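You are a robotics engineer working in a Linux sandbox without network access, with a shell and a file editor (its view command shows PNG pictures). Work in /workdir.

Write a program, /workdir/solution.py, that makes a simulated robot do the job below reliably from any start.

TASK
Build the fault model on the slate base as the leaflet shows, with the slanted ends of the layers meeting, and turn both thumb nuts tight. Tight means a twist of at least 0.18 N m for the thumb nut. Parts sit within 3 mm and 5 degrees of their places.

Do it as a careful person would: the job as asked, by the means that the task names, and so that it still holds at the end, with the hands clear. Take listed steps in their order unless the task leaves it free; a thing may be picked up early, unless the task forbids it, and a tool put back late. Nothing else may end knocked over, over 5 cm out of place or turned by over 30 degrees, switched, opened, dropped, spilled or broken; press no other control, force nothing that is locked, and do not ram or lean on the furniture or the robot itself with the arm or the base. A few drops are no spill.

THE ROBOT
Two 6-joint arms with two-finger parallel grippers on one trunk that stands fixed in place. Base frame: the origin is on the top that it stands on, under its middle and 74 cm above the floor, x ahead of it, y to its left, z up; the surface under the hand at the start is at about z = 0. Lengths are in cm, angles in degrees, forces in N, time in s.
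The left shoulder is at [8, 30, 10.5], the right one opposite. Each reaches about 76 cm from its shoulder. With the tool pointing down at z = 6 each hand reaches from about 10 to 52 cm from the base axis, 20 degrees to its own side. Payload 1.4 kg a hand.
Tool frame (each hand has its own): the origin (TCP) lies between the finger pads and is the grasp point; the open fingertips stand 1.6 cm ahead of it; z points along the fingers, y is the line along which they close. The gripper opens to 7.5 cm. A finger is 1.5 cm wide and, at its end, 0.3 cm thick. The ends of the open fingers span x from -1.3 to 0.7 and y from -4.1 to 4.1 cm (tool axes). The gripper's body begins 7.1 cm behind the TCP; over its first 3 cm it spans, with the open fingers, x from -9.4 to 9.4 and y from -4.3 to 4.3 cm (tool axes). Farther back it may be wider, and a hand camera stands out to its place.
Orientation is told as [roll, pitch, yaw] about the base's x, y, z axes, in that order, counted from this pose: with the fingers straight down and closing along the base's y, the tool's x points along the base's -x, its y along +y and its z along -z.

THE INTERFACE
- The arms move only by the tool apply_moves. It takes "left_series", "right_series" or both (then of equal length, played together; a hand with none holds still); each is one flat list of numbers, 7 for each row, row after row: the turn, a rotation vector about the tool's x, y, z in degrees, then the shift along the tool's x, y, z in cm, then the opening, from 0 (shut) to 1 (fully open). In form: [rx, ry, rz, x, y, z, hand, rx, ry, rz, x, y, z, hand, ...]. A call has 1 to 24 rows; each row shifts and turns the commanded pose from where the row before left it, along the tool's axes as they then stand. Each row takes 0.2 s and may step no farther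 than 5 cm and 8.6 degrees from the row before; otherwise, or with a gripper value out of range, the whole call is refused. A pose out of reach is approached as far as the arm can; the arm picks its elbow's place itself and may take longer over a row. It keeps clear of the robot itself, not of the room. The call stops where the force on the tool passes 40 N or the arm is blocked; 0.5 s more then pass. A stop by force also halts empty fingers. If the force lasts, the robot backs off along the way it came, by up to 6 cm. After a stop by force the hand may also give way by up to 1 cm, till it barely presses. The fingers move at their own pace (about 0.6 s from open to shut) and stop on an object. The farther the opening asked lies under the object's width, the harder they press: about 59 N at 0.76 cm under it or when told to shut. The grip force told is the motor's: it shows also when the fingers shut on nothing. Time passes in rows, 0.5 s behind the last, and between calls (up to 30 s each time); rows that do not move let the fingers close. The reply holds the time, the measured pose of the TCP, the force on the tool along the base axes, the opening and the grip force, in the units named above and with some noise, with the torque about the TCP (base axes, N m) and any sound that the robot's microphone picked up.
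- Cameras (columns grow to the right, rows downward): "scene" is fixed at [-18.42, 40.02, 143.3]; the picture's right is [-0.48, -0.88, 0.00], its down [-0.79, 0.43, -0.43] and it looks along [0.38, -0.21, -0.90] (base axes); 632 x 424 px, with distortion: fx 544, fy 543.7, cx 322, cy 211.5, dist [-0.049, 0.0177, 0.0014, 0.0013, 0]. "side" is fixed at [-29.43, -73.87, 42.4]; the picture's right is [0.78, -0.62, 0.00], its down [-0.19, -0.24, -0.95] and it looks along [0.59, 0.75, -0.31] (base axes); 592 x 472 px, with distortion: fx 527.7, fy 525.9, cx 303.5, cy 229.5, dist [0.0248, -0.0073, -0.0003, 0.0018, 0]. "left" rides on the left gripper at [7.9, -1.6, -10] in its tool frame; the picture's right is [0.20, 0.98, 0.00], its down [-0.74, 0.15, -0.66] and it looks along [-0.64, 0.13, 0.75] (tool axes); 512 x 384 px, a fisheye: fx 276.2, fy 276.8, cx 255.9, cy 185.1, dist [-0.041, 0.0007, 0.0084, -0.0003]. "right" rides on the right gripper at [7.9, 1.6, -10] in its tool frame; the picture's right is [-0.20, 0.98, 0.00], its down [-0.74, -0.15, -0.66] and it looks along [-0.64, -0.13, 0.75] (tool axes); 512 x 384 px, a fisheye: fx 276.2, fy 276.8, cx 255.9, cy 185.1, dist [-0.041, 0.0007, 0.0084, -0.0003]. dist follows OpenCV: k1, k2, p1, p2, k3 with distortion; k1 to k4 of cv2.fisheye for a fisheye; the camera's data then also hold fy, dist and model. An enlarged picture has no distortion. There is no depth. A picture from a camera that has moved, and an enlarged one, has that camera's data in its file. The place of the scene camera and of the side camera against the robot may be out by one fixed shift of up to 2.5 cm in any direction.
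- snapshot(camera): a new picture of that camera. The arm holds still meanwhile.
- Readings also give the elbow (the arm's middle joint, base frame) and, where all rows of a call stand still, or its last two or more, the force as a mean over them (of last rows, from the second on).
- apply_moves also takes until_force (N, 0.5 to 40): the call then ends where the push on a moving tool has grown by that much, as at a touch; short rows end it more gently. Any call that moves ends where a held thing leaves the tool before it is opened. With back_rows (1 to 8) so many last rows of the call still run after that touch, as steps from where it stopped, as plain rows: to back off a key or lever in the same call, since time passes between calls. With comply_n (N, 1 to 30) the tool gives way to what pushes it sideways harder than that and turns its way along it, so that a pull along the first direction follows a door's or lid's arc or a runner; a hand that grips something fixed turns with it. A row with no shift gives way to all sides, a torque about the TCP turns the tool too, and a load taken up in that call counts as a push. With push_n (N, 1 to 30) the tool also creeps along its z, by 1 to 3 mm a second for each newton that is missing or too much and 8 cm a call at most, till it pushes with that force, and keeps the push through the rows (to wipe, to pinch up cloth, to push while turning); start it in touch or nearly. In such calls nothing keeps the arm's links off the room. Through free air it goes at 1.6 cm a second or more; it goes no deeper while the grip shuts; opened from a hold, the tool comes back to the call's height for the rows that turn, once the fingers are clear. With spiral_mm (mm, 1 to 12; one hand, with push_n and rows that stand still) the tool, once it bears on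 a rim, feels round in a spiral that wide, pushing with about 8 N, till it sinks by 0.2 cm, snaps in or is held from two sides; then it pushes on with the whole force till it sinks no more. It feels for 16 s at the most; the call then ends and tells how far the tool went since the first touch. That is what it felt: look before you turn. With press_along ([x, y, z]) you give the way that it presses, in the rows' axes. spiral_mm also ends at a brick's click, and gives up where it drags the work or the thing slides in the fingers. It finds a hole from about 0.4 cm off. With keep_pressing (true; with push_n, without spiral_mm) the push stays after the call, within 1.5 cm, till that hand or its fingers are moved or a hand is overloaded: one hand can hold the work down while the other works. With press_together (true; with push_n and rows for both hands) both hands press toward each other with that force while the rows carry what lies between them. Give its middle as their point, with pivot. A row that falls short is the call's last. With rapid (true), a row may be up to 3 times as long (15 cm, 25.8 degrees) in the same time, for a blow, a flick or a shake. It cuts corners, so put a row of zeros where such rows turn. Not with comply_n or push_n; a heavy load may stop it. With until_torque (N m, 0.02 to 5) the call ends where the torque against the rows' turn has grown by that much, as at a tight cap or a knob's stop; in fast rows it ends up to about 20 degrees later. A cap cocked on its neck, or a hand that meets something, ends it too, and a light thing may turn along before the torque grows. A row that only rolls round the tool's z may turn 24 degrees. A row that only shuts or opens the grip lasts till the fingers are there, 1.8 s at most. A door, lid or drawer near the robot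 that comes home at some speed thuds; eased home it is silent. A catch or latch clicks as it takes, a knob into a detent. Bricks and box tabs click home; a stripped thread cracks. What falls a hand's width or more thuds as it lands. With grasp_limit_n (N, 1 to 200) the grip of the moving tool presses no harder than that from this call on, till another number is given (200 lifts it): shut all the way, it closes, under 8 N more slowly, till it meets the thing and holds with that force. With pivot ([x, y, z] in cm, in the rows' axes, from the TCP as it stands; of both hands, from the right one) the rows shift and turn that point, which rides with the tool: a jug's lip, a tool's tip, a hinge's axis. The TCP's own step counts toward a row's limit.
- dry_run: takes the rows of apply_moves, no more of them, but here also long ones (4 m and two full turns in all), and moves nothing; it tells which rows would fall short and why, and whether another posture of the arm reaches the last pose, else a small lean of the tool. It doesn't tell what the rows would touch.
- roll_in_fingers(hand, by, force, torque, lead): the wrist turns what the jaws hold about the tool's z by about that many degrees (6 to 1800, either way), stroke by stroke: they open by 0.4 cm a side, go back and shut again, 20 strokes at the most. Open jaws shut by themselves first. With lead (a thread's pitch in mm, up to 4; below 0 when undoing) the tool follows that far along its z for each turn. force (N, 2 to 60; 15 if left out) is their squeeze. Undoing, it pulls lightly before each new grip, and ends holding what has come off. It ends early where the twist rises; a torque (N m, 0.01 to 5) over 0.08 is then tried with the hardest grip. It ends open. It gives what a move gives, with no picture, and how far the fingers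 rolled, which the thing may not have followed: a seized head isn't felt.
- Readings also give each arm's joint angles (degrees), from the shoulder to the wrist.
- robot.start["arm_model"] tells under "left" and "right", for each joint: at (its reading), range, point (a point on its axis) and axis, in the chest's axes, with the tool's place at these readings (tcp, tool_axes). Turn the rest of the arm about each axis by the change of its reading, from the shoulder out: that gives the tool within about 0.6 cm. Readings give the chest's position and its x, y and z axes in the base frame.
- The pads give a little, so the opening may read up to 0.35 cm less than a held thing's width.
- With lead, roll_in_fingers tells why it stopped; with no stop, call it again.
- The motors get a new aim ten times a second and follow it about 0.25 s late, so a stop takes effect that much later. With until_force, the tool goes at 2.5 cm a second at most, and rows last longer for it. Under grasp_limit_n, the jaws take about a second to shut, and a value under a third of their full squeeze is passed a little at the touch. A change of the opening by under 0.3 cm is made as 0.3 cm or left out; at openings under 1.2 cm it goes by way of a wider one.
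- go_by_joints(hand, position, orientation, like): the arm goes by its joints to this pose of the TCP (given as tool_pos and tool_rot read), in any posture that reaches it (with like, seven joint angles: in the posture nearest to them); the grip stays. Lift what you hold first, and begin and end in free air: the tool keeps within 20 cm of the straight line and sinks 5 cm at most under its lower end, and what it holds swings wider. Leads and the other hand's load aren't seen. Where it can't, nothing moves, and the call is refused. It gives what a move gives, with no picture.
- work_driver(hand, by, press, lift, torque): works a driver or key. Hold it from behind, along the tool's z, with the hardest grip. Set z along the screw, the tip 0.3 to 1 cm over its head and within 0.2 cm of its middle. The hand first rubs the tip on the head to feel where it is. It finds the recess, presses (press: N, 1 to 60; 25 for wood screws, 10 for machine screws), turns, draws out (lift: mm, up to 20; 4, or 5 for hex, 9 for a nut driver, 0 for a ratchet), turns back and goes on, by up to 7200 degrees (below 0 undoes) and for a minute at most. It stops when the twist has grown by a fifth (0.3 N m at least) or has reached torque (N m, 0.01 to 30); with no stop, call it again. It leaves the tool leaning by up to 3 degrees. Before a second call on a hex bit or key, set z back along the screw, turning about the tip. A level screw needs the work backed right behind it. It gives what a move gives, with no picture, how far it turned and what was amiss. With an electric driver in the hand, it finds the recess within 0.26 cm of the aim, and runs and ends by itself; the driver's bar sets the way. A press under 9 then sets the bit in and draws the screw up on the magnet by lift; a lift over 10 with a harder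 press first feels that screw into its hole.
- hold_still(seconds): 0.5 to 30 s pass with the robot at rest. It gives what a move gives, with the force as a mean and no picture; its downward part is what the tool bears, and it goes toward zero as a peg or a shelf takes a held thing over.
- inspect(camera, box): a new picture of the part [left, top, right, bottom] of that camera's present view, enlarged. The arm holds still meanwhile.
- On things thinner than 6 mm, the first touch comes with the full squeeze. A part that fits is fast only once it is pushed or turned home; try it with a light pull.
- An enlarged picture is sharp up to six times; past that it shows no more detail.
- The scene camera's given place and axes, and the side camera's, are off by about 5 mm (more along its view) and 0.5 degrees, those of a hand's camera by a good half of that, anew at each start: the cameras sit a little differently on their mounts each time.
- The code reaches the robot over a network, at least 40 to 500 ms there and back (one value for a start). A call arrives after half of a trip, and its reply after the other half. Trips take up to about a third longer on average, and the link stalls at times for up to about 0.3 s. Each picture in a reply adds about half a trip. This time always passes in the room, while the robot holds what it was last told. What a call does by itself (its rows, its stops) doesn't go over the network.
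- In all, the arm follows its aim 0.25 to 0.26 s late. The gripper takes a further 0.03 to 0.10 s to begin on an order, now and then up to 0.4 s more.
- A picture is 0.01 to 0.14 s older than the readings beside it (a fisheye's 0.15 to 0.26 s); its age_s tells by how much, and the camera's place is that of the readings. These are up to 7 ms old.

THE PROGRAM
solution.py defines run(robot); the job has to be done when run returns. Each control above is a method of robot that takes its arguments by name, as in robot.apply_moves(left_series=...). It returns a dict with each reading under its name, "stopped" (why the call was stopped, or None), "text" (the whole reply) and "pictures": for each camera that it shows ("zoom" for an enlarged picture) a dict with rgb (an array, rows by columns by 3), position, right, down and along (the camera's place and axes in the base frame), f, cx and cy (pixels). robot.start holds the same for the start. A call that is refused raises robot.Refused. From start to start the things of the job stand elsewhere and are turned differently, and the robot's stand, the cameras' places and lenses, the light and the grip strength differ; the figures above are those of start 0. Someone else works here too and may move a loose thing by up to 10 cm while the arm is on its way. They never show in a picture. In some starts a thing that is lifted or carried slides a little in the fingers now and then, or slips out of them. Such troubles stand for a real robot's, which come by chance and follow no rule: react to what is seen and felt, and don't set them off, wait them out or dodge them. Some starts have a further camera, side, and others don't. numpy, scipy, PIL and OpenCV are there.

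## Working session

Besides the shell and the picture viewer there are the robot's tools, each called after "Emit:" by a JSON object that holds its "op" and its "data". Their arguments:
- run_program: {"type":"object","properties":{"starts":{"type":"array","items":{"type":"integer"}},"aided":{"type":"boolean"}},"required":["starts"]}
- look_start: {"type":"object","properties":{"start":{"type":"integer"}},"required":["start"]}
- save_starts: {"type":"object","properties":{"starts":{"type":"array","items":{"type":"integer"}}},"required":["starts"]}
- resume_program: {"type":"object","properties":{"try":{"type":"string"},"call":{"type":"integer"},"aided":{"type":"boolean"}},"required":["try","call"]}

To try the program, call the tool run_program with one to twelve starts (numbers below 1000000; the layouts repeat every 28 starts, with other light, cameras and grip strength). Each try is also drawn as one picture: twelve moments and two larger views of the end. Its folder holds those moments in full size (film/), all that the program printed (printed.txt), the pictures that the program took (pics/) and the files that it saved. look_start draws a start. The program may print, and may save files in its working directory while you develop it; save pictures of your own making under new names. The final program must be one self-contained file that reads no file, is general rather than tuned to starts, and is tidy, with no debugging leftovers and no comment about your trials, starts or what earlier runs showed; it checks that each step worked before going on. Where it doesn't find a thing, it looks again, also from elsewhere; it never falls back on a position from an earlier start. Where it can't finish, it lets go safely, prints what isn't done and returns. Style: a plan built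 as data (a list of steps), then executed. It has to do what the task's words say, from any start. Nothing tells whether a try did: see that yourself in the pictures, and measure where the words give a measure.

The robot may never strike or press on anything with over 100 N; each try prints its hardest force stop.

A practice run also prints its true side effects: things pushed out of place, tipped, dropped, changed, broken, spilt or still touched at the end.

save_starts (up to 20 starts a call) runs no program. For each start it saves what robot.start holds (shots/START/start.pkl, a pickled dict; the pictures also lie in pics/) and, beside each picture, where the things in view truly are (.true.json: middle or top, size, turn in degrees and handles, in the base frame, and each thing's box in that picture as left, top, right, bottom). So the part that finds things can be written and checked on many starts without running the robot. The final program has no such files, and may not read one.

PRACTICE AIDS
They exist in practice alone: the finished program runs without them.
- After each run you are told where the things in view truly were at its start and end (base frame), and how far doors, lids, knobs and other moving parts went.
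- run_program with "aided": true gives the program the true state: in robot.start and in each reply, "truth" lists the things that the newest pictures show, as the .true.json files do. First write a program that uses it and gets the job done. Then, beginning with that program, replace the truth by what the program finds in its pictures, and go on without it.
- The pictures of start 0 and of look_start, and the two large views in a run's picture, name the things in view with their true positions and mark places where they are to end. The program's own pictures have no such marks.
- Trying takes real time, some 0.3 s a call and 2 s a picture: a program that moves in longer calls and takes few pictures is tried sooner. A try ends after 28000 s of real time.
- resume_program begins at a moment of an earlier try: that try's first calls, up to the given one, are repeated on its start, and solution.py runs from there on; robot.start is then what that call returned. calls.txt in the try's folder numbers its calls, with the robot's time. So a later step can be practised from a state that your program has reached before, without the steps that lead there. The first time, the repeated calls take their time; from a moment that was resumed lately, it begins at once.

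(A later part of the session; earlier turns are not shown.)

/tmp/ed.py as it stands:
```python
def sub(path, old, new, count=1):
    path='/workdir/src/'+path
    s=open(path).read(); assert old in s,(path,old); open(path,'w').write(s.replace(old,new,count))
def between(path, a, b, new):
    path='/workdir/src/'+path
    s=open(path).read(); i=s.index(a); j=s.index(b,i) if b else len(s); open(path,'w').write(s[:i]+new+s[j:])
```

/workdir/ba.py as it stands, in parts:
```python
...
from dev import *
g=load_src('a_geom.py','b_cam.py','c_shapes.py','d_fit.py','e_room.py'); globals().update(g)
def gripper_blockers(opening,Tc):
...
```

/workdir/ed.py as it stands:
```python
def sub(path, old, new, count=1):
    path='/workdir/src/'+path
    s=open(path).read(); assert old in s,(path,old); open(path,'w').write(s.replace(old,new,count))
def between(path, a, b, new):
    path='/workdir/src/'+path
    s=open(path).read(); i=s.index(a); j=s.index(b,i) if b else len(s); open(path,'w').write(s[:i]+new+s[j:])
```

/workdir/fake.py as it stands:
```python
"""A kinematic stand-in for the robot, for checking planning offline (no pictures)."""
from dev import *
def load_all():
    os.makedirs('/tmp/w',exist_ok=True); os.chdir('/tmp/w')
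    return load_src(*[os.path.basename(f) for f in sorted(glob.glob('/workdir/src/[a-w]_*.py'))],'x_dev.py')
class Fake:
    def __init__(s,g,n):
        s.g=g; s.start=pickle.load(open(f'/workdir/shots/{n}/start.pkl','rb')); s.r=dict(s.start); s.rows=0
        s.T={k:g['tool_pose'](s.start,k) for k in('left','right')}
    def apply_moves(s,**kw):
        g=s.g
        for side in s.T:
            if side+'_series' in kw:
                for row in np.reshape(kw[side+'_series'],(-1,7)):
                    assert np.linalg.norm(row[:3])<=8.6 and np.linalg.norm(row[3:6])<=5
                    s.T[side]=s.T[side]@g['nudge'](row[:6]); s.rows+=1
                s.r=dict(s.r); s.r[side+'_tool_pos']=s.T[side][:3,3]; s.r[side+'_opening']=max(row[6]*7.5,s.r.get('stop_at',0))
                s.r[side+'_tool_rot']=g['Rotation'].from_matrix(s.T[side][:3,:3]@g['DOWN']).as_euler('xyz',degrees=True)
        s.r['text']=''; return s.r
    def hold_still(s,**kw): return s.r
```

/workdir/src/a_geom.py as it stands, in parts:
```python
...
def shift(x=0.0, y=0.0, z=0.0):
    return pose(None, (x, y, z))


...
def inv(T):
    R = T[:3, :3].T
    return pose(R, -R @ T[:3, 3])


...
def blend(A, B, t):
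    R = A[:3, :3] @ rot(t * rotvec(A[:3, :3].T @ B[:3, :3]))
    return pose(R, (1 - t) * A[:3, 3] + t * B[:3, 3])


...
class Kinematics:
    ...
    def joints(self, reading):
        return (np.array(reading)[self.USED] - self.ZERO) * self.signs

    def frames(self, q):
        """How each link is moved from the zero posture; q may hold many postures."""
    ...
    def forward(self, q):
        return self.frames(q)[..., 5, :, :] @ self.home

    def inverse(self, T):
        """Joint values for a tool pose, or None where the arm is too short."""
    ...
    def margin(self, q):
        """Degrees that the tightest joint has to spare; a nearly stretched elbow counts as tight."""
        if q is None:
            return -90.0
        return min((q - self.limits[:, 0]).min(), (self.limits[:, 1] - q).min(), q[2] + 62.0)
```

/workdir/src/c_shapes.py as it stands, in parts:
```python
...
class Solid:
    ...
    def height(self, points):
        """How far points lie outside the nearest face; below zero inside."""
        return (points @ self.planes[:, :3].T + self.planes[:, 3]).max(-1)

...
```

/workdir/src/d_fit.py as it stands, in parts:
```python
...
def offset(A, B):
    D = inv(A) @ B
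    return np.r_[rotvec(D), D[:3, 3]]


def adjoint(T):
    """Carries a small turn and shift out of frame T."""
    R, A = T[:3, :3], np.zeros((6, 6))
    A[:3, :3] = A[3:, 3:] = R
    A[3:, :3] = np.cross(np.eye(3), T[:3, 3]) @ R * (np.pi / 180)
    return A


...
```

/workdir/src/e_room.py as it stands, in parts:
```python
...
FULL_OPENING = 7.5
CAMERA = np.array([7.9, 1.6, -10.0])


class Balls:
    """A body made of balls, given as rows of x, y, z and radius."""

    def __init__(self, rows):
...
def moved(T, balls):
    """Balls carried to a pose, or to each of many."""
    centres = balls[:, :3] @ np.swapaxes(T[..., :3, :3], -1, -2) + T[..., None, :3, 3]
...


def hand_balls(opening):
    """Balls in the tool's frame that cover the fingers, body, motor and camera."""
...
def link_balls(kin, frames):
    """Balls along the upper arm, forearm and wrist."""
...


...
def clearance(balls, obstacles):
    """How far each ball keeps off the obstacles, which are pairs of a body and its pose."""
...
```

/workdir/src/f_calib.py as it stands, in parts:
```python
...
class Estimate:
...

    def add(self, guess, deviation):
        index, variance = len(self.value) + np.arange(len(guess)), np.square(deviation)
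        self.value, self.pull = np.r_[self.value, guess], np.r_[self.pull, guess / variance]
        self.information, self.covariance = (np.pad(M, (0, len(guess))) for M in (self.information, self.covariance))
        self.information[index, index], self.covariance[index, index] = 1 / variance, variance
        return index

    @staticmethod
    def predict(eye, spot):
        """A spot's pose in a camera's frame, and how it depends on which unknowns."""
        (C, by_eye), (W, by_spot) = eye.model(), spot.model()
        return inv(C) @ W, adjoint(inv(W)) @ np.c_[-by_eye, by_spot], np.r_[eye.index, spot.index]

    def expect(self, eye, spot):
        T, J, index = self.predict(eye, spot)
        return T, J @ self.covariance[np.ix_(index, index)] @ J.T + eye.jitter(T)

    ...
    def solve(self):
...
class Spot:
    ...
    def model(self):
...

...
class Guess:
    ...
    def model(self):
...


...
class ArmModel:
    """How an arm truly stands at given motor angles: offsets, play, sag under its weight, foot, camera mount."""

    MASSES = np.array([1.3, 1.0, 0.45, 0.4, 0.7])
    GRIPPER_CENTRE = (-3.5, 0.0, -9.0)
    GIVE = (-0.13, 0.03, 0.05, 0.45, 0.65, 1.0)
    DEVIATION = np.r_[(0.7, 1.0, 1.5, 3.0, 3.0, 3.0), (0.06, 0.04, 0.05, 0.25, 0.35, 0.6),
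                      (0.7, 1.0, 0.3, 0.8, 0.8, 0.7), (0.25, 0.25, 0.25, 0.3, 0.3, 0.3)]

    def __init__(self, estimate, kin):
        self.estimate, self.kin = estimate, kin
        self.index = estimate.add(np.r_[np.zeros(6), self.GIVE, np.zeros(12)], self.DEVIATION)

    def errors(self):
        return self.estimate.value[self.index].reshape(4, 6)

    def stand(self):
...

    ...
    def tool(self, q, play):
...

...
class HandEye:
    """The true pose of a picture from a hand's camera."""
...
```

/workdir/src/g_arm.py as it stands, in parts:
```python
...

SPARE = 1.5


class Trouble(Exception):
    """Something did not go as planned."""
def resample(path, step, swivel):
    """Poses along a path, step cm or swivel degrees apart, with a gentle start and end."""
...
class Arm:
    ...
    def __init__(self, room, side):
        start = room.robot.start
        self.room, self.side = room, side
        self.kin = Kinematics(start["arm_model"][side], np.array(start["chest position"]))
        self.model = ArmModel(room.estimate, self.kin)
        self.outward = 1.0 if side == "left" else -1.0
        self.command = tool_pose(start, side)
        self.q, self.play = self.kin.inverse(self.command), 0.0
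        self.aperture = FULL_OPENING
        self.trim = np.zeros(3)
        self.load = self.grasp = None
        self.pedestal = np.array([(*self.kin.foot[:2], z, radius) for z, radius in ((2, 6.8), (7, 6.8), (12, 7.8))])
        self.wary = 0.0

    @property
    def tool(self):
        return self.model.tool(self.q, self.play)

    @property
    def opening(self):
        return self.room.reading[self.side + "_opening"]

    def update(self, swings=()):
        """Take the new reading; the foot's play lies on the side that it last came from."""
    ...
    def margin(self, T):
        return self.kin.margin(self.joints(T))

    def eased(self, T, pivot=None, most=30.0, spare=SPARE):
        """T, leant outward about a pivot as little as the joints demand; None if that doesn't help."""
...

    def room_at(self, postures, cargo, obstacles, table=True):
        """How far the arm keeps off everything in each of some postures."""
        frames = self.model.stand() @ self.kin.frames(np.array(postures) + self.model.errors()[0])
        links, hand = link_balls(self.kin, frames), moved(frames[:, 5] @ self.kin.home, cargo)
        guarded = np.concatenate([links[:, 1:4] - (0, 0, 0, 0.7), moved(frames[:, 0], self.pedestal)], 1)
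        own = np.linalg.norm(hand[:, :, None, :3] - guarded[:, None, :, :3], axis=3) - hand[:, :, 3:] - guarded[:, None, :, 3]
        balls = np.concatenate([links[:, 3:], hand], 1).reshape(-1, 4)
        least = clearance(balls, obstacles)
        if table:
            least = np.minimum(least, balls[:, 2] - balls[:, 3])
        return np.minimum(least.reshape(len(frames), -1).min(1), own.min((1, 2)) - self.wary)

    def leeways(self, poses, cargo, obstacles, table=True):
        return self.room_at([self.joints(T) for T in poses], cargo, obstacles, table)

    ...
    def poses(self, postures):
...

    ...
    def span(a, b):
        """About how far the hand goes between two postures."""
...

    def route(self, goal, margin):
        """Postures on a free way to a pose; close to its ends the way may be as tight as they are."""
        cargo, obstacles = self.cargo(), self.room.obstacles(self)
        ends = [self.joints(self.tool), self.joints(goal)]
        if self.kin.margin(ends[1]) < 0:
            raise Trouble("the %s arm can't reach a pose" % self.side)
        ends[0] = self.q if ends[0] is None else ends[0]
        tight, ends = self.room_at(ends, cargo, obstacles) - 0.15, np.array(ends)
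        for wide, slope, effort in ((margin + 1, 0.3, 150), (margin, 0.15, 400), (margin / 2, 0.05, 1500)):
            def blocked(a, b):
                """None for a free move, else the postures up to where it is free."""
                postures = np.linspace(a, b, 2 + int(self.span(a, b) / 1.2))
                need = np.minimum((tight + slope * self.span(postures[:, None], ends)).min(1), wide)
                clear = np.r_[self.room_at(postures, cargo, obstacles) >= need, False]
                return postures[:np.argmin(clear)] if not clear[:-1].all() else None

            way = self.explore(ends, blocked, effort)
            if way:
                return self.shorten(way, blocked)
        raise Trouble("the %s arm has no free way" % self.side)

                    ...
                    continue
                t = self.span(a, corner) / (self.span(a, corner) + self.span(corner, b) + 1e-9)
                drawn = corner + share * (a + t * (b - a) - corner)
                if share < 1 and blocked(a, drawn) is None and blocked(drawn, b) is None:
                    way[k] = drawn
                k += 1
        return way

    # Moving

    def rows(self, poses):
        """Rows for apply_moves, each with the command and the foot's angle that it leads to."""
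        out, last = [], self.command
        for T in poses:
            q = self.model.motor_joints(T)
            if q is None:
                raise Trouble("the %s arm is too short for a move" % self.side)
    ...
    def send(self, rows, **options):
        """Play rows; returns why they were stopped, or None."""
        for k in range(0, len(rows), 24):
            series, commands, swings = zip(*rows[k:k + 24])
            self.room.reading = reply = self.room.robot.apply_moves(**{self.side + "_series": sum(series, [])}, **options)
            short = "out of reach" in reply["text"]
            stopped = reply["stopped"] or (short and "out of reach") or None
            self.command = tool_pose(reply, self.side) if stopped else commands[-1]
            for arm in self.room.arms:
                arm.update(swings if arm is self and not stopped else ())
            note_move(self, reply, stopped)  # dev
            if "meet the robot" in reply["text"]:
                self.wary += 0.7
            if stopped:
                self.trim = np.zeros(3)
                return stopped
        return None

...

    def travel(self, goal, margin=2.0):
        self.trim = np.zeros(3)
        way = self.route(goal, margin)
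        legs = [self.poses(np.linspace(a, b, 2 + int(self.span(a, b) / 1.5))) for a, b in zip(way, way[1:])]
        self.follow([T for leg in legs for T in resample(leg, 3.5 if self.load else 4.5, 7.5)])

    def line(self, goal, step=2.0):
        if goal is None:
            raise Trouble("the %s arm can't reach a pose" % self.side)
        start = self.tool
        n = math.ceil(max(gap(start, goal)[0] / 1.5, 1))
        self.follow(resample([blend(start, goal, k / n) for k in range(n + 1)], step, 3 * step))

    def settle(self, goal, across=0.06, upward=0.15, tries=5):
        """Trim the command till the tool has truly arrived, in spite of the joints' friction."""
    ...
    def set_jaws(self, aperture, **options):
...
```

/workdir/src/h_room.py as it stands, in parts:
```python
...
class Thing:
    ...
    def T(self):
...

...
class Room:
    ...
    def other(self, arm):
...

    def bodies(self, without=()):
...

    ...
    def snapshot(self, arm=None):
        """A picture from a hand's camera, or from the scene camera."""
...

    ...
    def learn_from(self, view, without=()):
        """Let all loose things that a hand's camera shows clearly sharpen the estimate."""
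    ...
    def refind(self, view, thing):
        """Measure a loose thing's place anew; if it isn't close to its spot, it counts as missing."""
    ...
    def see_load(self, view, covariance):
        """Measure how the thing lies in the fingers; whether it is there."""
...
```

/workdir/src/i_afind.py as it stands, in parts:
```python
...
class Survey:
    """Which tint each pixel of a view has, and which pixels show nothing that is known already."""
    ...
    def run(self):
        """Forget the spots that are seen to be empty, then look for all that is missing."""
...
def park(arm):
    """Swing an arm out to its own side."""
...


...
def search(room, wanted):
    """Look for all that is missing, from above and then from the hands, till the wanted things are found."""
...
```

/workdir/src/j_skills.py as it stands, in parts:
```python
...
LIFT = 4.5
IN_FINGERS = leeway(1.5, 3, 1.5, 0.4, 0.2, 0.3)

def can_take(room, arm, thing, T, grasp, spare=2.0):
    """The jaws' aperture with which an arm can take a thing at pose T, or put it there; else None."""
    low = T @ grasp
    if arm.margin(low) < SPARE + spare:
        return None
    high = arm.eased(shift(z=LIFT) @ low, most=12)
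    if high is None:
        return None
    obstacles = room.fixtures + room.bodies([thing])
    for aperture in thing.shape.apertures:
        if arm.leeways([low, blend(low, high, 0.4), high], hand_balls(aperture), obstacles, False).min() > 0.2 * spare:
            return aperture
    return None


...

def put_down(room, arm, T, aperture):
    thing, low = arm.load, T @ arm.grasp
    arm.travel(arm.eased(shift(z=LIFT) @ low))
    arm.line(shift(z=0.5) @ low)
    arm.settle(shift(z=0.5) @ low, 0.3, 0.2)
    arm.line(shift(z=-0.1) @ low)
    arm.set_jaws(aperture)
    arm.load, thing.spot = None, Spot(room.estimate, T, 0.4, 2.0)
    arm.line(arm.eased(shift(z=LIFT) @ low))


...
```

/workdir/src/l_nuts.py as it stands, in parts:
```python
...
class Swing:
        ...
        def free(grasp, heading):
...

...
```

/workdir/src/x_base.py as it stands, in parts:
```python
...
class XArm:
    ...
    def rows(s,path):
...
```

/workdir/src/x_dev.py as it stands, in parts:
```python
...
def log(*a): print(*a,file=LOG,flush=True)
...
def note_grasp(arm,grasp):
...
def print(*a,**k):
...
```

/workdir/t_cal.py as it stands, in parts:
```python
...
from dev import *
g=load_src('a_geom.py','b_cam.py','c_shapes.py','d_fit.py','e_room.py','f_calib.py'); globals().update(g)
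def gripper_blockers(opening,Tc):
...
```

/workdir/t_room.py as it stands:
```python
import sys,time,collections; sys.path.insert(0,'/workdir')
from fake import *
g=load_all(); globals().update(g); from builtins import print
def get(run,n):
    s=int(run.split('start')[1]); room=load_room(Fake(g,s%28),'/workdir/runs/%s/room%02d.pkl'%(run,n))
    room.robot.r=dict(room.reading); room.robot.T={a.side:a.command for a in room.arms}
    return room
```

```bash
cd /workdir && cat > /tmp/r1.py <<'E'
exec(open('/workdir/t_room.py').read())
import re
for d in sorted(glob.glob('/workdir/runs/024_*')):
    L=open(d+'/log.txt').read().split('\n')
    for i,l in enumerate(L):
        if l.startswith('TROUBLE') and 'stopped: out of reach' in l:
            room=get(os.path.basename(d),int(re.search(r'room(\d+)',L[i+1]).group(1))); arm=room.arms['right' in l]; o=room.other(arm)
            H=hand_balls(arm.opening); T=arm.kin.forward(arm.q); hand=moved(T,H); links=link_balls(arm.kin,arm.kin.frames(arm.q)); allb=np.vstack([hand,links[3:]])
            def near(B,b): c=Balls(B).height(b[:,:3])-b[:,3]; return round(c.min(),1),int(c.argmin())
            print(d[-2:],L[i-2].split('(')[1][7:35],np.round(arm.q),T[:3,3],'own',near(moved(arm.kin.frames(arm.q)[0],arm.pedestal),hand),'upper',near(links[1:4],hand),'mast',round(clearance(allb,room.fixtures[:2]).min(),1),'otherped',near(o.pedestal,allb),'other',near(link_balls(o.kin,o.kin.frames(o.q)),allb),arm.model.errors()[0][3:])
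E
python3 /tmp/r1.py; cat src/i_calibrate.py; sed -n '1,/^class Kinematics/p' src/a_geom.py | grep -E "^def |^[A-Z]|^import|^from"
```

```text
84 the arm can't take that pose [-80.  62. -71. -15.  -0.   0.] [ 15.22 -23.49   8.82] own (np.float64(33.0), 63) upper (np.float64(16.1), 63) mast 6.4 otherped (np.float64(0.1), 26) other (np.float64(1.2), 30) [1.85 0.17 1.57]
90 the arm would meet the other [ 79.  58. -50. -44.  -2. -11.] [16.9  29.    4.41] own (np.float64(37.5), 64) upper (np.float64(23.5), 64) mast 7.8 otherped (np.float64(-2.4), 6) other (np.float64(0.8), 6) [ 4.01 -2.2   0.89]
90  the arm would meet the robo [ 88.  46. -40.  -9. -15. -60.] [ 8.13 15.14  7.45] own (np.float64(30.7), 64) upper (np.float64(18.5), 64) mast 4.8 otherped (np.float64(0.3), 13) other (np.float64(3.4), 76) [ 4.16 -2.24  0.85]
93  joint 4 at its end  [-52. -48.   2.  -4.  46.  39.] [19.55 28.97 33.89] own (np.float64(9.5), 63) upper (np.float64(7.2), 63) mast 24.5 otherped (np.float64(49.7), 64) other (np.float64(47.7), 76) [ 1.33 -2.34  3.92]
94 the arm would meet the robot [ 81.  42. -21. -29. -44. -85.] [21.55 15.67  5.2 ] own (np.float64(34.4), 55) upper (np.float64(22.3), 61) mast 9.7 otherped (np.float64(3.3), 63) other (np.float64(6.6), 76) [1.79 1.25 3.04]
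# ---------------------------------------------------------------- getting to know the arms


def label_contrast(room, view, T):
    """How much brighter than its ends the middle of the base's nearer long face is; with the sign of that face."""
    side = np.sign(apply(inv(T), np.zeros(3))[1])
    levels = []
    for xs in (np.linspace(-4.5, 4.5, 12), (-12, -10.5, -9, -7.5, 7.5, 9, 10.5, 12)):
        points = apply(T, dots(xs, [side * 5.95], 0.0)[:, None] + np.outer((0.8, 1.1, 1.4), UP)).reshape(-1, 3)
        keep = in_picture(view, view.pixels(points))
        for solid, at, grow in room.blockers(view, room.base):
            keep &= ~solid.hides(inv(at)[:3, 3], apply(inv(at), points), grow + 0.2)
        if keep.sum() < 9:
            return None
        levels.append(np.percentile(sample(view.levels, view.pixels(points[keep])[None]).mean(2), 60))
    return side, math.log((levels[0] + 10) / (levels[1] + 10))


def read_label(room):
    """Turn the base's frame so that the label is at -y."""
    votes = [-side * np.clip(contrast - 0.3, -0.3, 0.3) for side, contrast in room.label_looks]
    log("   label", [(int(s), round(c, 2)) for s, c in room.label_looks])  # dev
    if abs(sum(votes)) < 0.3:
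        raise Trouble("the base's label can't be made out")
    if sum(votes) < 0:
        room.base.spot = room.base.spot.turned_round()
    room.base.shape.headings = yaw_of(room.base.T) + np.arange(-80, 81, 10)


def calibrate(room, arm):
    """Look at the base from the poses where the arm's model is least sure."""
    find(room, room.base, room.leaflet)
    park(room.other(arm))
    target = room.base.centre

    def faces_base(T):
        ray = apply(inv(T), target) - CAMERA * (1, 0, 1)
        return ray @ (-0.35, 0, 0.94) > 0.9 * np.linalg.norm(ray) and np.linalg.norm(ray) < 42

    def doubt(T):
        q = arm.joints(T)
        eye = HandEye(arm.model, q, 0.0, arm.kin.forward(q))
        C, J = eye.model()
        J = adjoint(inv(C)) @ J * np.array([0.2, 0.2, 0.2, 1, 1, 1])[:, None]
        return np.trace(J @ room.estimate.covariance[np.ix_(eye.index, eye.index)] @ J.T)

    poses, seen = lookouts(room, arm, faces_base), 0
    for _ in range(min(12, len(poses))):
        T = poses.pop(int(np.argmax([doubt(T) / (60 + arm.span(arm.q, arm.joints(T))) for T in poses])))
        arm.travel(T, 4.0 if seen < 2 else 2.5)
        view = room.snapshot(arm)
        fit = room.fit(view, room.base, room.base.spot)
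        if fit.count >= 60 and fit.score > room.base.shape.clear:
            room.estimate.record(view.eye, room.base.spot, fit)
            room.estimate.solve()
            room.learn_from(view, [room.base])
            room.label_looks += filter(None, [label_contrast(room, view, fit.T)])
            seen += 1
        if seen == 7:
            return
    room.base.spot = None
    raise Trouble("the %s hand's camera doesn't find the base" % arm.side)
import cmath
import copy
import itertools
import math
import numpy as np
import cv2
from scipy import ndimage
from scipy.spatial import ConvexHull
from scipy.spatial.distance import cdist
from scipy.spatial.transform import Rotation
DOWN = np.diag([-1.0, 1.0, -1.0])
UP = np.array([0.0, 0.0, 1.0])
def pose(R=None, p=(0, 0, 0)):
def shift(x=0.0, y=0.0, z=0.0):
def rot(vector):
def rotvec(R):
def turn(x=0.0, y=0.0, z=0.0):
def inv(T):
def apply(T, points):
def flat(x, y, yaw, z=0.0):
def yaw_of(T):
def tilt_of(T):
def wrap(angle):
def gap(A, B):
def blend(A, B, t):
def tool_pose(reading, side):
```

```bash
cd /workdir && cat > /tmp/r1.py <<'E'
exec(open('/workdir/t_room.py').read())
import re
H=hand_balls(7.5)
for d,t in (('024_start94','153.4'),('024_start90','769.8')):
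    L=open('/workdir/runs/'+d+'/log.txt').read().split('\n')
    i=[i for i,l in enumerate(L) if l.startswith('TROUBLE '+t)][0]
    room=get(d,int(re.search(r'room(\d+)',L[i+1]).group(1))); arm=room.arms[1]; T=arm.kin.forward(arm.q); hand=moved(T,hand_balls(arm.opening))
    print(hand[[13,28,30,34,60,61,62,63,64]],link_balls(arm.kin,arm.kin.frames(arm.q))[-3:],room.arms[0].q)
data=pickle.load(open('/workdir/guard.pkl','rb')); rows=[]
for side,T,P,w,short,k in data:
    arm=room.arms[side=='right']; hand=moved(T,H); d=hand[:,:3]-arm.kin.foot*(1,1,0)
    foot=np.hypot(np.hypot(d[:,0],d[:,1]),np.maximum(0,d[:,2]-10.5))-hand[:,3]
    if w and foot.argmin() in (63,64) and clearance(hand,room.fixtures[:2]).min()>4: rows.append((short,foot.min(),foot.argmin()-63==(side=='left'),*(d[foot.argmin()]*(1,arm.outward,1))))
R=np.array(rows); print(len(R)); print(R[np.argsort(-R[:,1])][:12])
E
python3 /tmp/r1.py
```

```text
[[21.76 18.16 14.43  1.3 ]
 [21.18 11.65 13.87  1.3 ]
 [21.33 11.47 16.69  1.4 ]
 [21.89 17.82 17.24  1.4 ]
 [16.54 15.14 16.44  3.3 ]
 [14.07 15.15 18.92  3.6 ]
 [19.78 14.7  18.24  2.  ]
 [ 8.38 18.29  7.05  1.8 ]
 [ 8.1  15.11  6.77  1.8 ]] [[12.1   9.78 28.99  4.62]
 [12.76 14.07 27.39  4.5 ]
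 [12.93 15.15 20.07  5.5 ]] [ 95.18  -4.82  14.31 -16.46   0.82   2.6 ]
[[ 9.77 21.86 14.81  1.3 ]
 [13.92 13.64 15.59  1.3 ]
 [14.58 15.78 17.83  1.4 ]
 [11.71 21.47 17.29  1.4 ]
 [ 8.89 16.68 19.64  3.3 ]
 [ 7.97 16.54 23.02  3.6 ]
 [12.23 18.35 19.58  2.  ]
 [-2.45 12.37 15.46  1.8 ]
 [-1.02  9.52 15.73  1.8 ]] [[ 7.38 11.51 32.49  4.62]
 [ 7.53 16.1  31.98  4.5 ]
 [ 7.55 16.47 24.6   5.5 ]] [ 94.99  -5.32  15.35 -16.94   1.24  -0.49]
76
[[ 0.6   9.87  1.    2.95 11.29  3.33]
 [ 0.6   8.    1.    6.05 -0.18 18.21]
 [ 0.3   7.33  1.    3.82  4.39 17.54]
 [ 0.3   7.17  1.    4.04 -2.87 17.97]
 [ 0.3   7.1   1.    6.97  2.06 15.63]
 [ 0.4   6.89  1.    5.76 -4.62 15.08]
 [ 0.5   6.86  1.    7.85  3.49 11.54]
 [ 0.3   6.79  1.    5.76 -6.35 10.96]
 [ 0.6   6.75  1.    3.6   3.51 17.42]
 [ 0.4   6.65  1.    2.7  -7.95 11.38]
 [ 0.4   6.64  1.    6.01 -5.89 11.02]
 [ 0.4   6.6   1.   -0.4   5.81 16.56]]
```

```bash
cd /workdir && cat > /tmp/r1.py <<'E'
exec(open('/workdir/t_room.py').read())
room=Room(Fake(g,0)); H=hand_balls(7.5)
data=pickle.load(open('/workdir/guard.pkl','rb')); rows=[]
tips=np.where(H[:,2]>-1.5)[0]; fing=np.array([i for i in range(30) if i not in tips]); body=np.arange(30,63)
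for side,T,P,w,short,k in data:
    arm=room.arms[side=='right']
    for TT,bl in ([(T,1),(P,0)] if w else [(T,0)]):
        hand=moved(TT,H); d=hand[:,:3]-arm.kin.foot*(1,1,0); cam=np.array([63+(side=='left')])
        col=np.hypot(np.hypot(d[:,0],d[:,1]),np.maximum(0,d[:,2]-10.5))-hand[:,3]
        wing=np.linalg.norm(np.abs(d)-(0,6.5,0),axis=1)-hand[:,3]
        mast=clearance(hand,room.fixtures[:2])
        rows.append([bl,short or 0]+[x[G].min() for x in (col,wing,mast) for G in (tips,fing,body,cam)])
R=np.array(rows); F=R[R[:,0]==0][:,2:]; B=R[R[:,0]==1]
print(len(F),len(B)); print(np.sort(F,0)[[0,1,2,5,10]])
th=np.sort(F,0)[1]+0.3; ex=(B[:,2:]<th); print(ex.sum(0),(ex&(ex.sum(1)==1)[:,None]).sum(0),(~ex.any(1)).sum())
E
python3 /tmp/r1.py
```

```text
700 261
[[ 5.94  5.06  6.58  4.94  5.18  6.69  9.76  5.4  -1.69 -1.16 -0.92 -1.45]
 [ 5.94  5.89  6.78  5.23  5.56  6.91  9.8   5.99 -1.3  -1.09 -0.5  -0.98]
 [ 5.99  5.94  6.79  5.27  5.68  7.05 11.12  6.68 -1.12 -0.95 -0.13 -0.74]
 [ 6.12  6.1   7.    5.62  6.27  7.31 11.35  7.43 -0.94 -0.74  0.07 -0.51]
 [ 6.35  6.21  7.6   5.75  6.6   7.63 11.56  8.09 -0.5  -0.47  0.3  -0.36]]
[25 50  8 15  3  4  1  3  3 10  5  6] [ 7 26  1 14  0  1  1  1  2  8  4  6] 161
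```

```bash
cd /workdir && cp -r src src_024 && python3 - <<'E'
import sys; sys.path.insert(0,'/workdir')
from ed import *
# --- calibration priors
sub('f_calib.py','''    @staticmethod
    def predict(eye, spot):''','''    def tie(self, index, J, miss, deviation):
        """Know that a miss, which depends on some unknowns by J, is truly small."""
        self.information[np.ix_(index, index)] += J.T @ J / deviation ** 2
        self.pull[index] += J.T @ (J @ self.value[index] - miss) / deviation ** 2
        self.solve()

    @staticmethod
    def predict(eye, spot):''')
between('f_calib.py','    GIVE = (-0.13','    def errors(self):','''    GUESS = np.r_[np.zeros(6), (-0.13, 0.04, 0.05, 0.4, 0.85, 1.0), (0, -0.6, 0, 0, 0, 0), np.zeros(6)]
    DEVIATION = np.r_[(0.6, 0.7, 1.0, 3.0, 3.0, 3.0), (0.05, 0.03, 0.04, 0.2, 0.3, 0.6),
                      (0.5, 0.7, 0.3, 2.0, 2.0, 1.0), (0.25, 0.25, 0.25, 0.3, 0.3, 0.3)]

    def __init__(self, estimate, kin, q):
        """In the starting posture q the tool may be turned by degrees, but is shifted by millimetres only."""
        self.estimate, self.kin = estimate, kin
        self.index = estimate.add(self.GUESS, self.DEVIATION)
        T, J = HandEye(self, q, 0.0, kin.forward(q)).model()
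        estimate.tie(self.index[:18], (adjoint(shift(*-T[:3, 3])) @ J)[3:, :18], (T - kin.forward(q))[:3, 3], 0.4)

''')
# --- arm
sub('g_arm.py','''        self.model = ArmModel(room.estimate, self.kin)
''','')
sub('g_arm.py','''        self.aperture = FULL_OPENING
''','''        self.model = ArmModel(room.estimate, self.kin, self.q)
        self.aperture = FULL_OPENING
''')
between('g_arm.py','        self.pedestal =','    @property\n    def tool','''        self.pedestal = PEDESTAL + (*self.kin.foot[:2], 0, 0)
        self.refused = np.zeros((0, 6))

''')
sub('g_arm.py','''SPARE = 1.5
''','''SPARE = 1.5
SHORT = "out of reach"
''')
sub('g_arm.py','''        return self.kin.margin(self.joints(T))
''','''        """Degrees to spare in the joints as they are read, and in the true elbow."""
        read = self.kin.margin(self.joints(T))
        true = self.kin.inverse(T) if read > 0 else None
        return min(read, -1.0 if true is None else true[2] + 74)
''')
between('g_arm.py','    def room_at(','    def leeways(','''    def room_at(self, postures, cargo, obstacles, table=True, wary=0.0):
        """How far the arm keeps off everything in each of some postures; the robot counts as larger by wary."""
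        frames = self.model.stand() @ self.kin.frames(np.array(postures) + self.model.errors()[0])
        links, hand = link_balls(self.kin, frames), moved(frames[:, 5] @ self.kin.home, cargo)
        upper = links[:, None, 1:4] - (0, 0, 0, 0.7)
        own = np.linalg.norm(hand[:, :, None, :3] - upper[..., :3], axis=3) - hand[:, :, 3:] - upper[..., 3]
        balls = np.concatenate([links[:, 3:], hand], 1).reshape(-1, 4)
        guarded = np.vstack([self.pedestal, self.room.other(self).pedestal + (0, 0, 0, 1), TRUNK])
        least = np.minimum(clearance(balls, obstacles), clearance(balls, [(Balls(guarded), self.model.stand())]) - wary)
        if table:
            least = np.minimum(least, balls[:, 2] - balls[:, 3])
        untried = self.span(np.array(postures)[:, None], self.refused).min(1, initial=99) - 3
        return np.min([least.reshape(len(frames), -1).min(1), own.min((1, 2)) - wary, untried], 0)

''')
between('g_arm.py','    def route(','    # Moving','''    def route(self, goal, margin, wary):
        """Postures on a free way to a pose, low if a thing is carried; near its ends it may be as tight as they are."""
        cargo, obstacles = self.cargo(), self.room.obstacles(self)
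        ends = [self.joints(self.tool), self.joints(goal)]
        if self.kin.margin(ends[1]) < 0:
            raise Trouble("the %s arm can't reach a pose" % self.side)
        ends[0] = self.q if ends[0] is None else ends[0]
        tight, ends = self.room_at(ends, cargo, obstacles, True, wary) - 0.15, np.array(ends)
        height = max(self.tool[2, 3], goal[2, 3], 8.0) + (0 if self.load else 15)
        for wide, slope, rise, effort in ((margin + 1, 0.3, 3, 100), (margin, 0.15, 5, 200), (margin, 0.1, 14, 400),
                                          (margin / 2, 0.05, 99, 1500)):
            def blocked(a, b):
                """None for a free move, else the postures up to where it is free."""
                postures = np.linspace(a, b, 2 + int(self.span(a, b) / 1.2))
                need = np.minimum((tight + slope * self.span(postures[:, None], ends)).min(1), wide)
                clear = self.room_at(postures, cargo, obstacles, True, wary) >= need
                clear &= self.poses(postures)[:, 2, 3] < height + rise
                return None if clear.all() else postures[:np.argmin(clear)]

            way = self.explore(ends, blocked, effort)
            if way:
                return self.shorten(way, blocked)
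        raise Trouble("the %s arm has no free way" % self.side)

    def posture_near(self, ends, rng):
        """A posture by chance near the straight way between two; often one with the hand only shifted."""
        q = ends[0] + rng.choice([0, 1, rng.uniform()]) * (ends[1] - ends[0])
        spread = rng.choice([8, 16, 30])
        near = self.joints(self.eased(shift(*rng.normal(0, spread / 3, 3)) @ self.poses(q))) if rng.uniform() < 0.6 else None
        if near is None:
            near = q + rng.normal(0, spread, 6) * (1, 1, 1, 1, 0.6, 1.3)
        low, high = self.kin.limits[:, 0] + 2 * SPARE, self.kin.limits[:, 1] - 2 * SPARE
        low[[2, 4]], high[4] = (-55, -50), 50
        return np.clip(near, low, high)

    def explore(self, ends, blocked, effort):
        """Grow a tree of free moves from either end till the two meet."""
        rng = np.random.default_rng(0)
        trees = [[[end]] for end in ends]

        def grow(tree, aim):
            way = tree[int(np.argmin(self.span(np.array([way[-1] for way in tree]), aim)))]
            part = blocked(way[-1], aim)
            if part is None or len(part) > 2:
                tree.append(way + [aim if part is None else part[-2]])
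            return part is None

        if grow(trees[0], ends[1]):
            return trees[0][-1]
        for k in range(effort):
            mine, other = trees[k % 2], trees[1 - k % 2]
            count = len(mine)
            grow(mine, self.posture_near(ends, rng))
            if len(mine) > count and grow(other, mine[-1][-1]):
                return trees[0][-1] + trees[1][-1][-2::-1]
        return None

    @staticmethod
    def shorten(way, blocked):
        """Cut corners again and again, and leave out those that aren't needed."""
        for share in (0.5, 0.25) * 4:
            cut = way[:1]
            for corner, after in zip(way[1:], way[2:]):
                pair = [corner + share * (end - corner) for end in (cut[-1], after)]
                if blocked(cut[-1], after) is not None:
                    cut += pair if blocked(*pair) is None else [corner]
            way = cut + way[-1:]
        return way

''')
sub('g_arm.py','''            short = "out of reach" in reply["text"]
            stopped = reply["stopped"] or (short and "out of reach") or None
''','''            stopped = reply["stopped"] or (SHORT if SHORT in reply["text"] else None)
''')
sub('g_arm.py','''                self.wary += 0.7
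''','''                self.refused = np.vstack([self.refused, self.q])
''')
between('g_arm.py','    def travel(','    def line(','''    def travel(self, goal, margin=2.0):
        """Go to a pose by a free way; where the robot won't follow that, by one that keeps farther off it."""
        self.trim = np.zeros(3)
        for wary in (0.0, 2.5, 5.0):
            way = self.route(goal, margin, wary)
            postures = np.vstack([np.linspace(a, b, 2 + int(self.span(a, b) / 1.5)) for a, b in zip(way, way[1:])])
            path = resample(self.poses(postures), 3.2 if self.load else 4.2, 7.5)
            stopped = self.send(self.rows(path))
            if stopped != SHORT:
                break
        if stopped:
            raise Trouble("the %s arm was stopped: %s" % (self.side, stopped))

''')
sub('e_room.py','''CAMERA = np.array([7.9, 1.6, -10.0])
''','''CAMERA = np.array([7.9, 1.6, -10.0])

# Balls round an arm's foot and round the trunk, which the robot keeps its hands out of.
PEDESTAL = np.array([(0, 0, 2, 6.8), (0, 0, 7, 6.8), (0, 0, 12, 7.8), (0, 6.5, 0, 5.8), (0, -6.5, 0, 5.8)])
TRUNK = np.array([(0, 0, 3, 5.0), (0, 0, 11, 4.0), (-3, 0, 17, 4.0)])
''')
E
grep -n "def resample" -A10 src/g_arm.py | head -3; sed -n '/^def blend/,/^def tool_pose/p' src/a_geom.py
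```

```text
11:def resample(path, step, swivel):
12-    """Poses along a path, step cm or swivel degrees apart, with a gentle start and end."""
13-    lengths = np.cumsum([0] + [max(d / step, a / swivel, 1e-6) for d, a in map(gap, path, path[1:])])
def blend(A, B, t):
    R = A[:3, :3] @ rot(t * rotvec(A[:3, :3].T @ B[:3, :3]))
    return pose(R, (1 - t) * A[:3, 3] + t * B[:3, 3])


def tool_pose(reading, side):
```

```bash
cd /workdir && python3 - <<'E'
import sys; sys.path.insert(0,'/workdir')
from ed import *
sub('g_arm.py','''    """Poses along a path, step cm or swivel degrees apart, with a gentle start and end."""
    lengths = np.cumsum([0] + [max(d / step, a / swivel, 1e-6) for d, a in map(gap, path, path[1:])])
''','''    """Poses along a path, step cm or swivel degrees apart, and closer at its start, bends and end."""
    moves = np.array([offset(A, B) for A, B in zip(path, path[1:])]) / np.repeat((swivel, step), 3)
    ways = moves / (np.linalg.norm(moves, axis=1, keepdims=True) + 1e-6)
    bends = np.r_[0, np.linalg.norm(np.diff(ways, axis=0), axis=1), 0]
    lengths = np.linalg.norm(moves.reshape(-1, 2, 3), axis=2).max(1) + 0.6 * (bends[1:] + bends[:-1])
    lengths = np.cumsum(np.r_[0, lengths + 1e-6])
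''')
between('j_skills.py','def can_take(','def put_down(','''def lifted(arm, low):
    """The pose from which a hand goes down to a low one; None if it is out of reach."""
    poses = (arm.eased(shift(z=LIFT) @ low, most=12, spare=spare) for spare in (SPARE + 4, SPARE))
    return next((T for T in poses if T is not None), None)


def can_take(room, arm, thing, T, grasp, spare):
    """The jaws' aperture with which an arm can take a thing at pose T, or put it there; else None.

    It needs spare degrees in the joints, and a fifth of that in cm all round.
    """
    low = T @ grasp
    high = lifted(arm, low) if arm.margin(low) >= SPARE + spare else None
    if high is None:
        return None
    obstacles = room.fixtures + room.bodies([thing])
    for aperture in thing.shape.apertures:
        if arm.leeways([low, blend(low, high, 0.4), high], hand_balls(aperture), obstacles, False).min() > 0.2 * spare:
            return aperture
    return None


def approach(room, arm, thing, above, aperture):
    """Go to a pose above a thing and make sure of its place."""
    park(room.other(arm))
    arm.aperture = aperture
    arm.travel(above)
    view = room.snapshot(arm)
    if not room.refind(view, thing):
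        Survey(room, view).run()
        raise Trouble("the %s is not as it seemed" % thing.name)
    room.learn_from(view, [thing])


def pick(room, arm, thing, grasp, aperture):
    """Take a thing and lift it; False if a close look shows that this grasp won't do."""
    approach(room, arm, thing, lifted(arm, thing.T @ grasp), aperture)
    aperture, low = can_take(room, arm, thing, thing.T, grasp, -0.7), thing.T @ grasp
    if not aperture:
        return False
    arm.aperture = min(arm.aperture, aperture)
    arm.line(lifted(arm, low))
    arm.line(shift(z=0.5) @ low)
    arm.settle(shift(z=0.5) @ low, 0.2, 0.25)
    arm.line(low)
    arm.settle(low, 0.25, 0.13)
    arm.set_jaws(0.0)
    if abs(arm.opening - thing.shape.width) > 0.5:
        raise Trouble("the fingers missed the %s" % thing.name)
    arm.load, arm.grasp, thing.spot = thing, inv(thing.T) @ arm.tool, None
    arm.grasp = grasp @ shift(*(inv(grasp) @ arm.grasp)[:3, 3] * (1, 0, 1))
    arm.line(lifted(arm, low))
    if not room.see_load(room.snapshot(arm), IN_FINGERS):
        raise Trouble("the %s lies badly in the fingers" % thing.name)
    note_grasp(arm, grasp)  # dev
    return True


''')
E
grep -h "in hand" runs/024_*/log.txt | tr -d '[]' | awk '{m=0; for(i=3;i<=5;i++) if($i*$i>4) m=1; for(i=6;i<=8;i++) if($i*$i>0.16) m=1; if(m) print}' | head; grep -h "in hand" runs/024_*/log.txt | wc -l; grep -h "   seat" runs/024_*/log.txt | tr -d '[]' | awk '{for(i=2;i<=7;i++){v=$i<0?-$i:$i; if(v>m[i]) m[i]=v}; if(NR==1||$8<s) s=$8} END{print NR,m[2],m[3],m[4],m[5],m[6],m[7],s}'; for s in 84 85 86 87 88 89 90 91 92 93 94 95; do echo -n "$(grep -c 'feel 0.8' runs/024_start$s/log.txt)/$(grep -c 'feel 1.8' runs/024_start$s/log.txt)/$(grep -c '   seat' runs/024_start$s/log.txt) "; done
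```

```text
   in hand -0.02  4.89  0.15  0.02 -0.01 -0.17 opening 4.51
   in hand -0.18  0.42 -0.6  -0.11 -0.09  0.44 opening 4.51
246
127 0.86 1.21 1.77 0.26 0.26 0.34 0.5
48/33/12 25/19/12 20/26/12 22/24/12 12/13/7 31/17/12 21/23/11 21/42/12 36/28/9 24/15/10 6/6/6 29/34/12 
```

```bash
cd /workdir && cat > stats.py <<'E'
import sys,glob,re,numpy as np
def nums(l): return [float(x) for x in re.findall(r'-?\d+\.?\d*(?:e-?\d+)?',l)]
for d in sorted(glob.glob('/workdir/runs/%s_*'%sys.argv[1])):
    out=[]
    for step in open(d+'/log.txt').read().split('== ')[1:]:
        L=step.split('\n')
        if not L[0].startswith('put'): continue
        f=[nums(l) for l in L if l.startswith('   feel')]; seat=[nums(l) for l in L if l.startswith('   seat')]
        if not f: continue
        s='%d/%d'%(sum(x[0]==0.8 for x in f),sum(x[0]==1.8 for x in f))
        if seat and (seat[0][6]<0.68 or abs(seat[0][5])>0.2 or seat[0][7]<40): s+='(z%.2f s%.2f n%d)'%tuple(seat[0][5:8])
        out.append(s)
    print(d.split('start')[1],*out)
E
python3 stats.py 024; sed -n '/== put the right red layer on its rods 1/,/== put the right blue/p' runs/024_start84/log.txt | grep -E "feel|base local|seat|lag" | cut -c1-100
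```

```text
84 1/4 10/1 6/1 7/5 1/4 1/1 10/1 1/1 1/1 2/7 1/6 7/1
85 5/1 4/1 3/1 1/1 3/1 3/1 1/1 1/1 1/3 1/4 1/1 1/3
86 3/3 1/1 1/1 1/1 1/1 1/1 1/5 7/1 1/4 1/3 1/1 1/4
87 1/1 1/1 1/1 1/1 5/1 1/4 1/6 1/1 1/1 1/3 1/3 7/1
88 1/4 1/4 1/1 1/1 1/1 1/1 6/1
89 1/1 6/1 7/1 4/1 1/1 6/1 1/6 1/1 1/1 1/1 1/1 1/1
90 1/0 1/3 1/1 1/4 1/1 9/1 1/4 1/1 3/4 1/3 1/1
91 1/1 1/1 1/1 1/5 3/5 1/1 7/1 1/4 2/12 1/5 1/5 1/1
92 1/3 4/12 5/1 5/1 1/5 7/3 1/1 6/1 6/1
93 1/1 6/1 6/1 1/1 1/1 3/1 1/1 3/6 1/1 1/1
94 1/1 1/1 1/1 1/1 1/1 1/1
95 1/3 1/4 3/1 6/1 1/3 11/1 1/3 1/1(z-0.16 s0.63 n67) 1/5 1/1 1/5 1/6
   base local [ 0.04  0.13 -0.1  -0.   -0.01  0.11]
   feel 0.8 [0.21 0.01 0.77] [0.8, 0.8, 3.4]
   feel 0.8 [ 0.22 -0.01  0.76] [-2.1, 0.5, 0.5]
   feel 0.8 [ 0.33 -0.09  0.74] [-2.0, 0.0, 0.7]
   feel 0.8 [ 0.49 -0.29  0.73] [0.3, -0.4, 0.1]
   feel 0.8 [ 0.42 -0.47  0.72] [-2.1, -0.4, 0.1]
   feel 0.8 [ 0.37 -0.47  0.73] [1.3, -0.7, 2.3]
   base local [-0.03  0.05 -0.06  0.03 -0.    0.05]
   feel 0.8 [-0.12 -0.06  0.68] [0.4, -0.6, 4.5]
   feel 0.8 [-0.09 -0.05  0.65] [-2.2, 0.1, 2.0]
   feel 0.8 [ 0.13 -0.06 -0.12] [-3.3, -0.4, -3.2]
   feel 0.8 [ 0.08 -0.05 -0.23] [0.8, -0.8, 0.2]
   feel 1.8 [ 0.03 -0.05 -0.05] [0.8, -0.7, -0.4]
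   lag [-0.01  0.06 -0.1 ] [0.3, -0.2, -0.7] left 7.175
   lag [-0.04  0.06 -0.27] [0.9, -0.1, 0.9] left 4.950000000000001
   lag [-0.08  0.04 -0.34] [0.8, -1.2, -0.3] left 2.7250000000000005
   lag [-0.08  0.05 -0.28] [-0.9, 0.0, 1.5] left 0.5000000000000009
   base local [-0.06  0.02 -0.07 -0.01  0.01  0.06]
   seat [ 0.16 -0.    0.32 -0.01 -0.03 -0.04] 0.91 84
   base local [ 0.06  0.03 -0.12  0.02  0.06  0.06]
   feel 0.8 [ 0.12 -0.07  0.1 ] [-3.7, -1.2, -1.0]
   feel 1.8 [ 0.13 -0.08  0.12] [1.6, 0.3, 0.9]
   lag [-0.12  0.06 -0.13] [0.6, -0.8, 0.6] left 5.050000000000001
   lag [-0.12  0.08 -0.29] [-0.1, 0.6, 0.0] left 2.3000000000000003
   lag [-0.12  0.09 -0.4 ] [-0.2, -0.1, -0.2] left 0.10000000000000009
   base local [-0.    0.07 -0.06 -0.01  0.02  0.06]
   seat [ 0.17 -0.1  -0.21  0.06  0.07 -0.  ] 0.85 84
```

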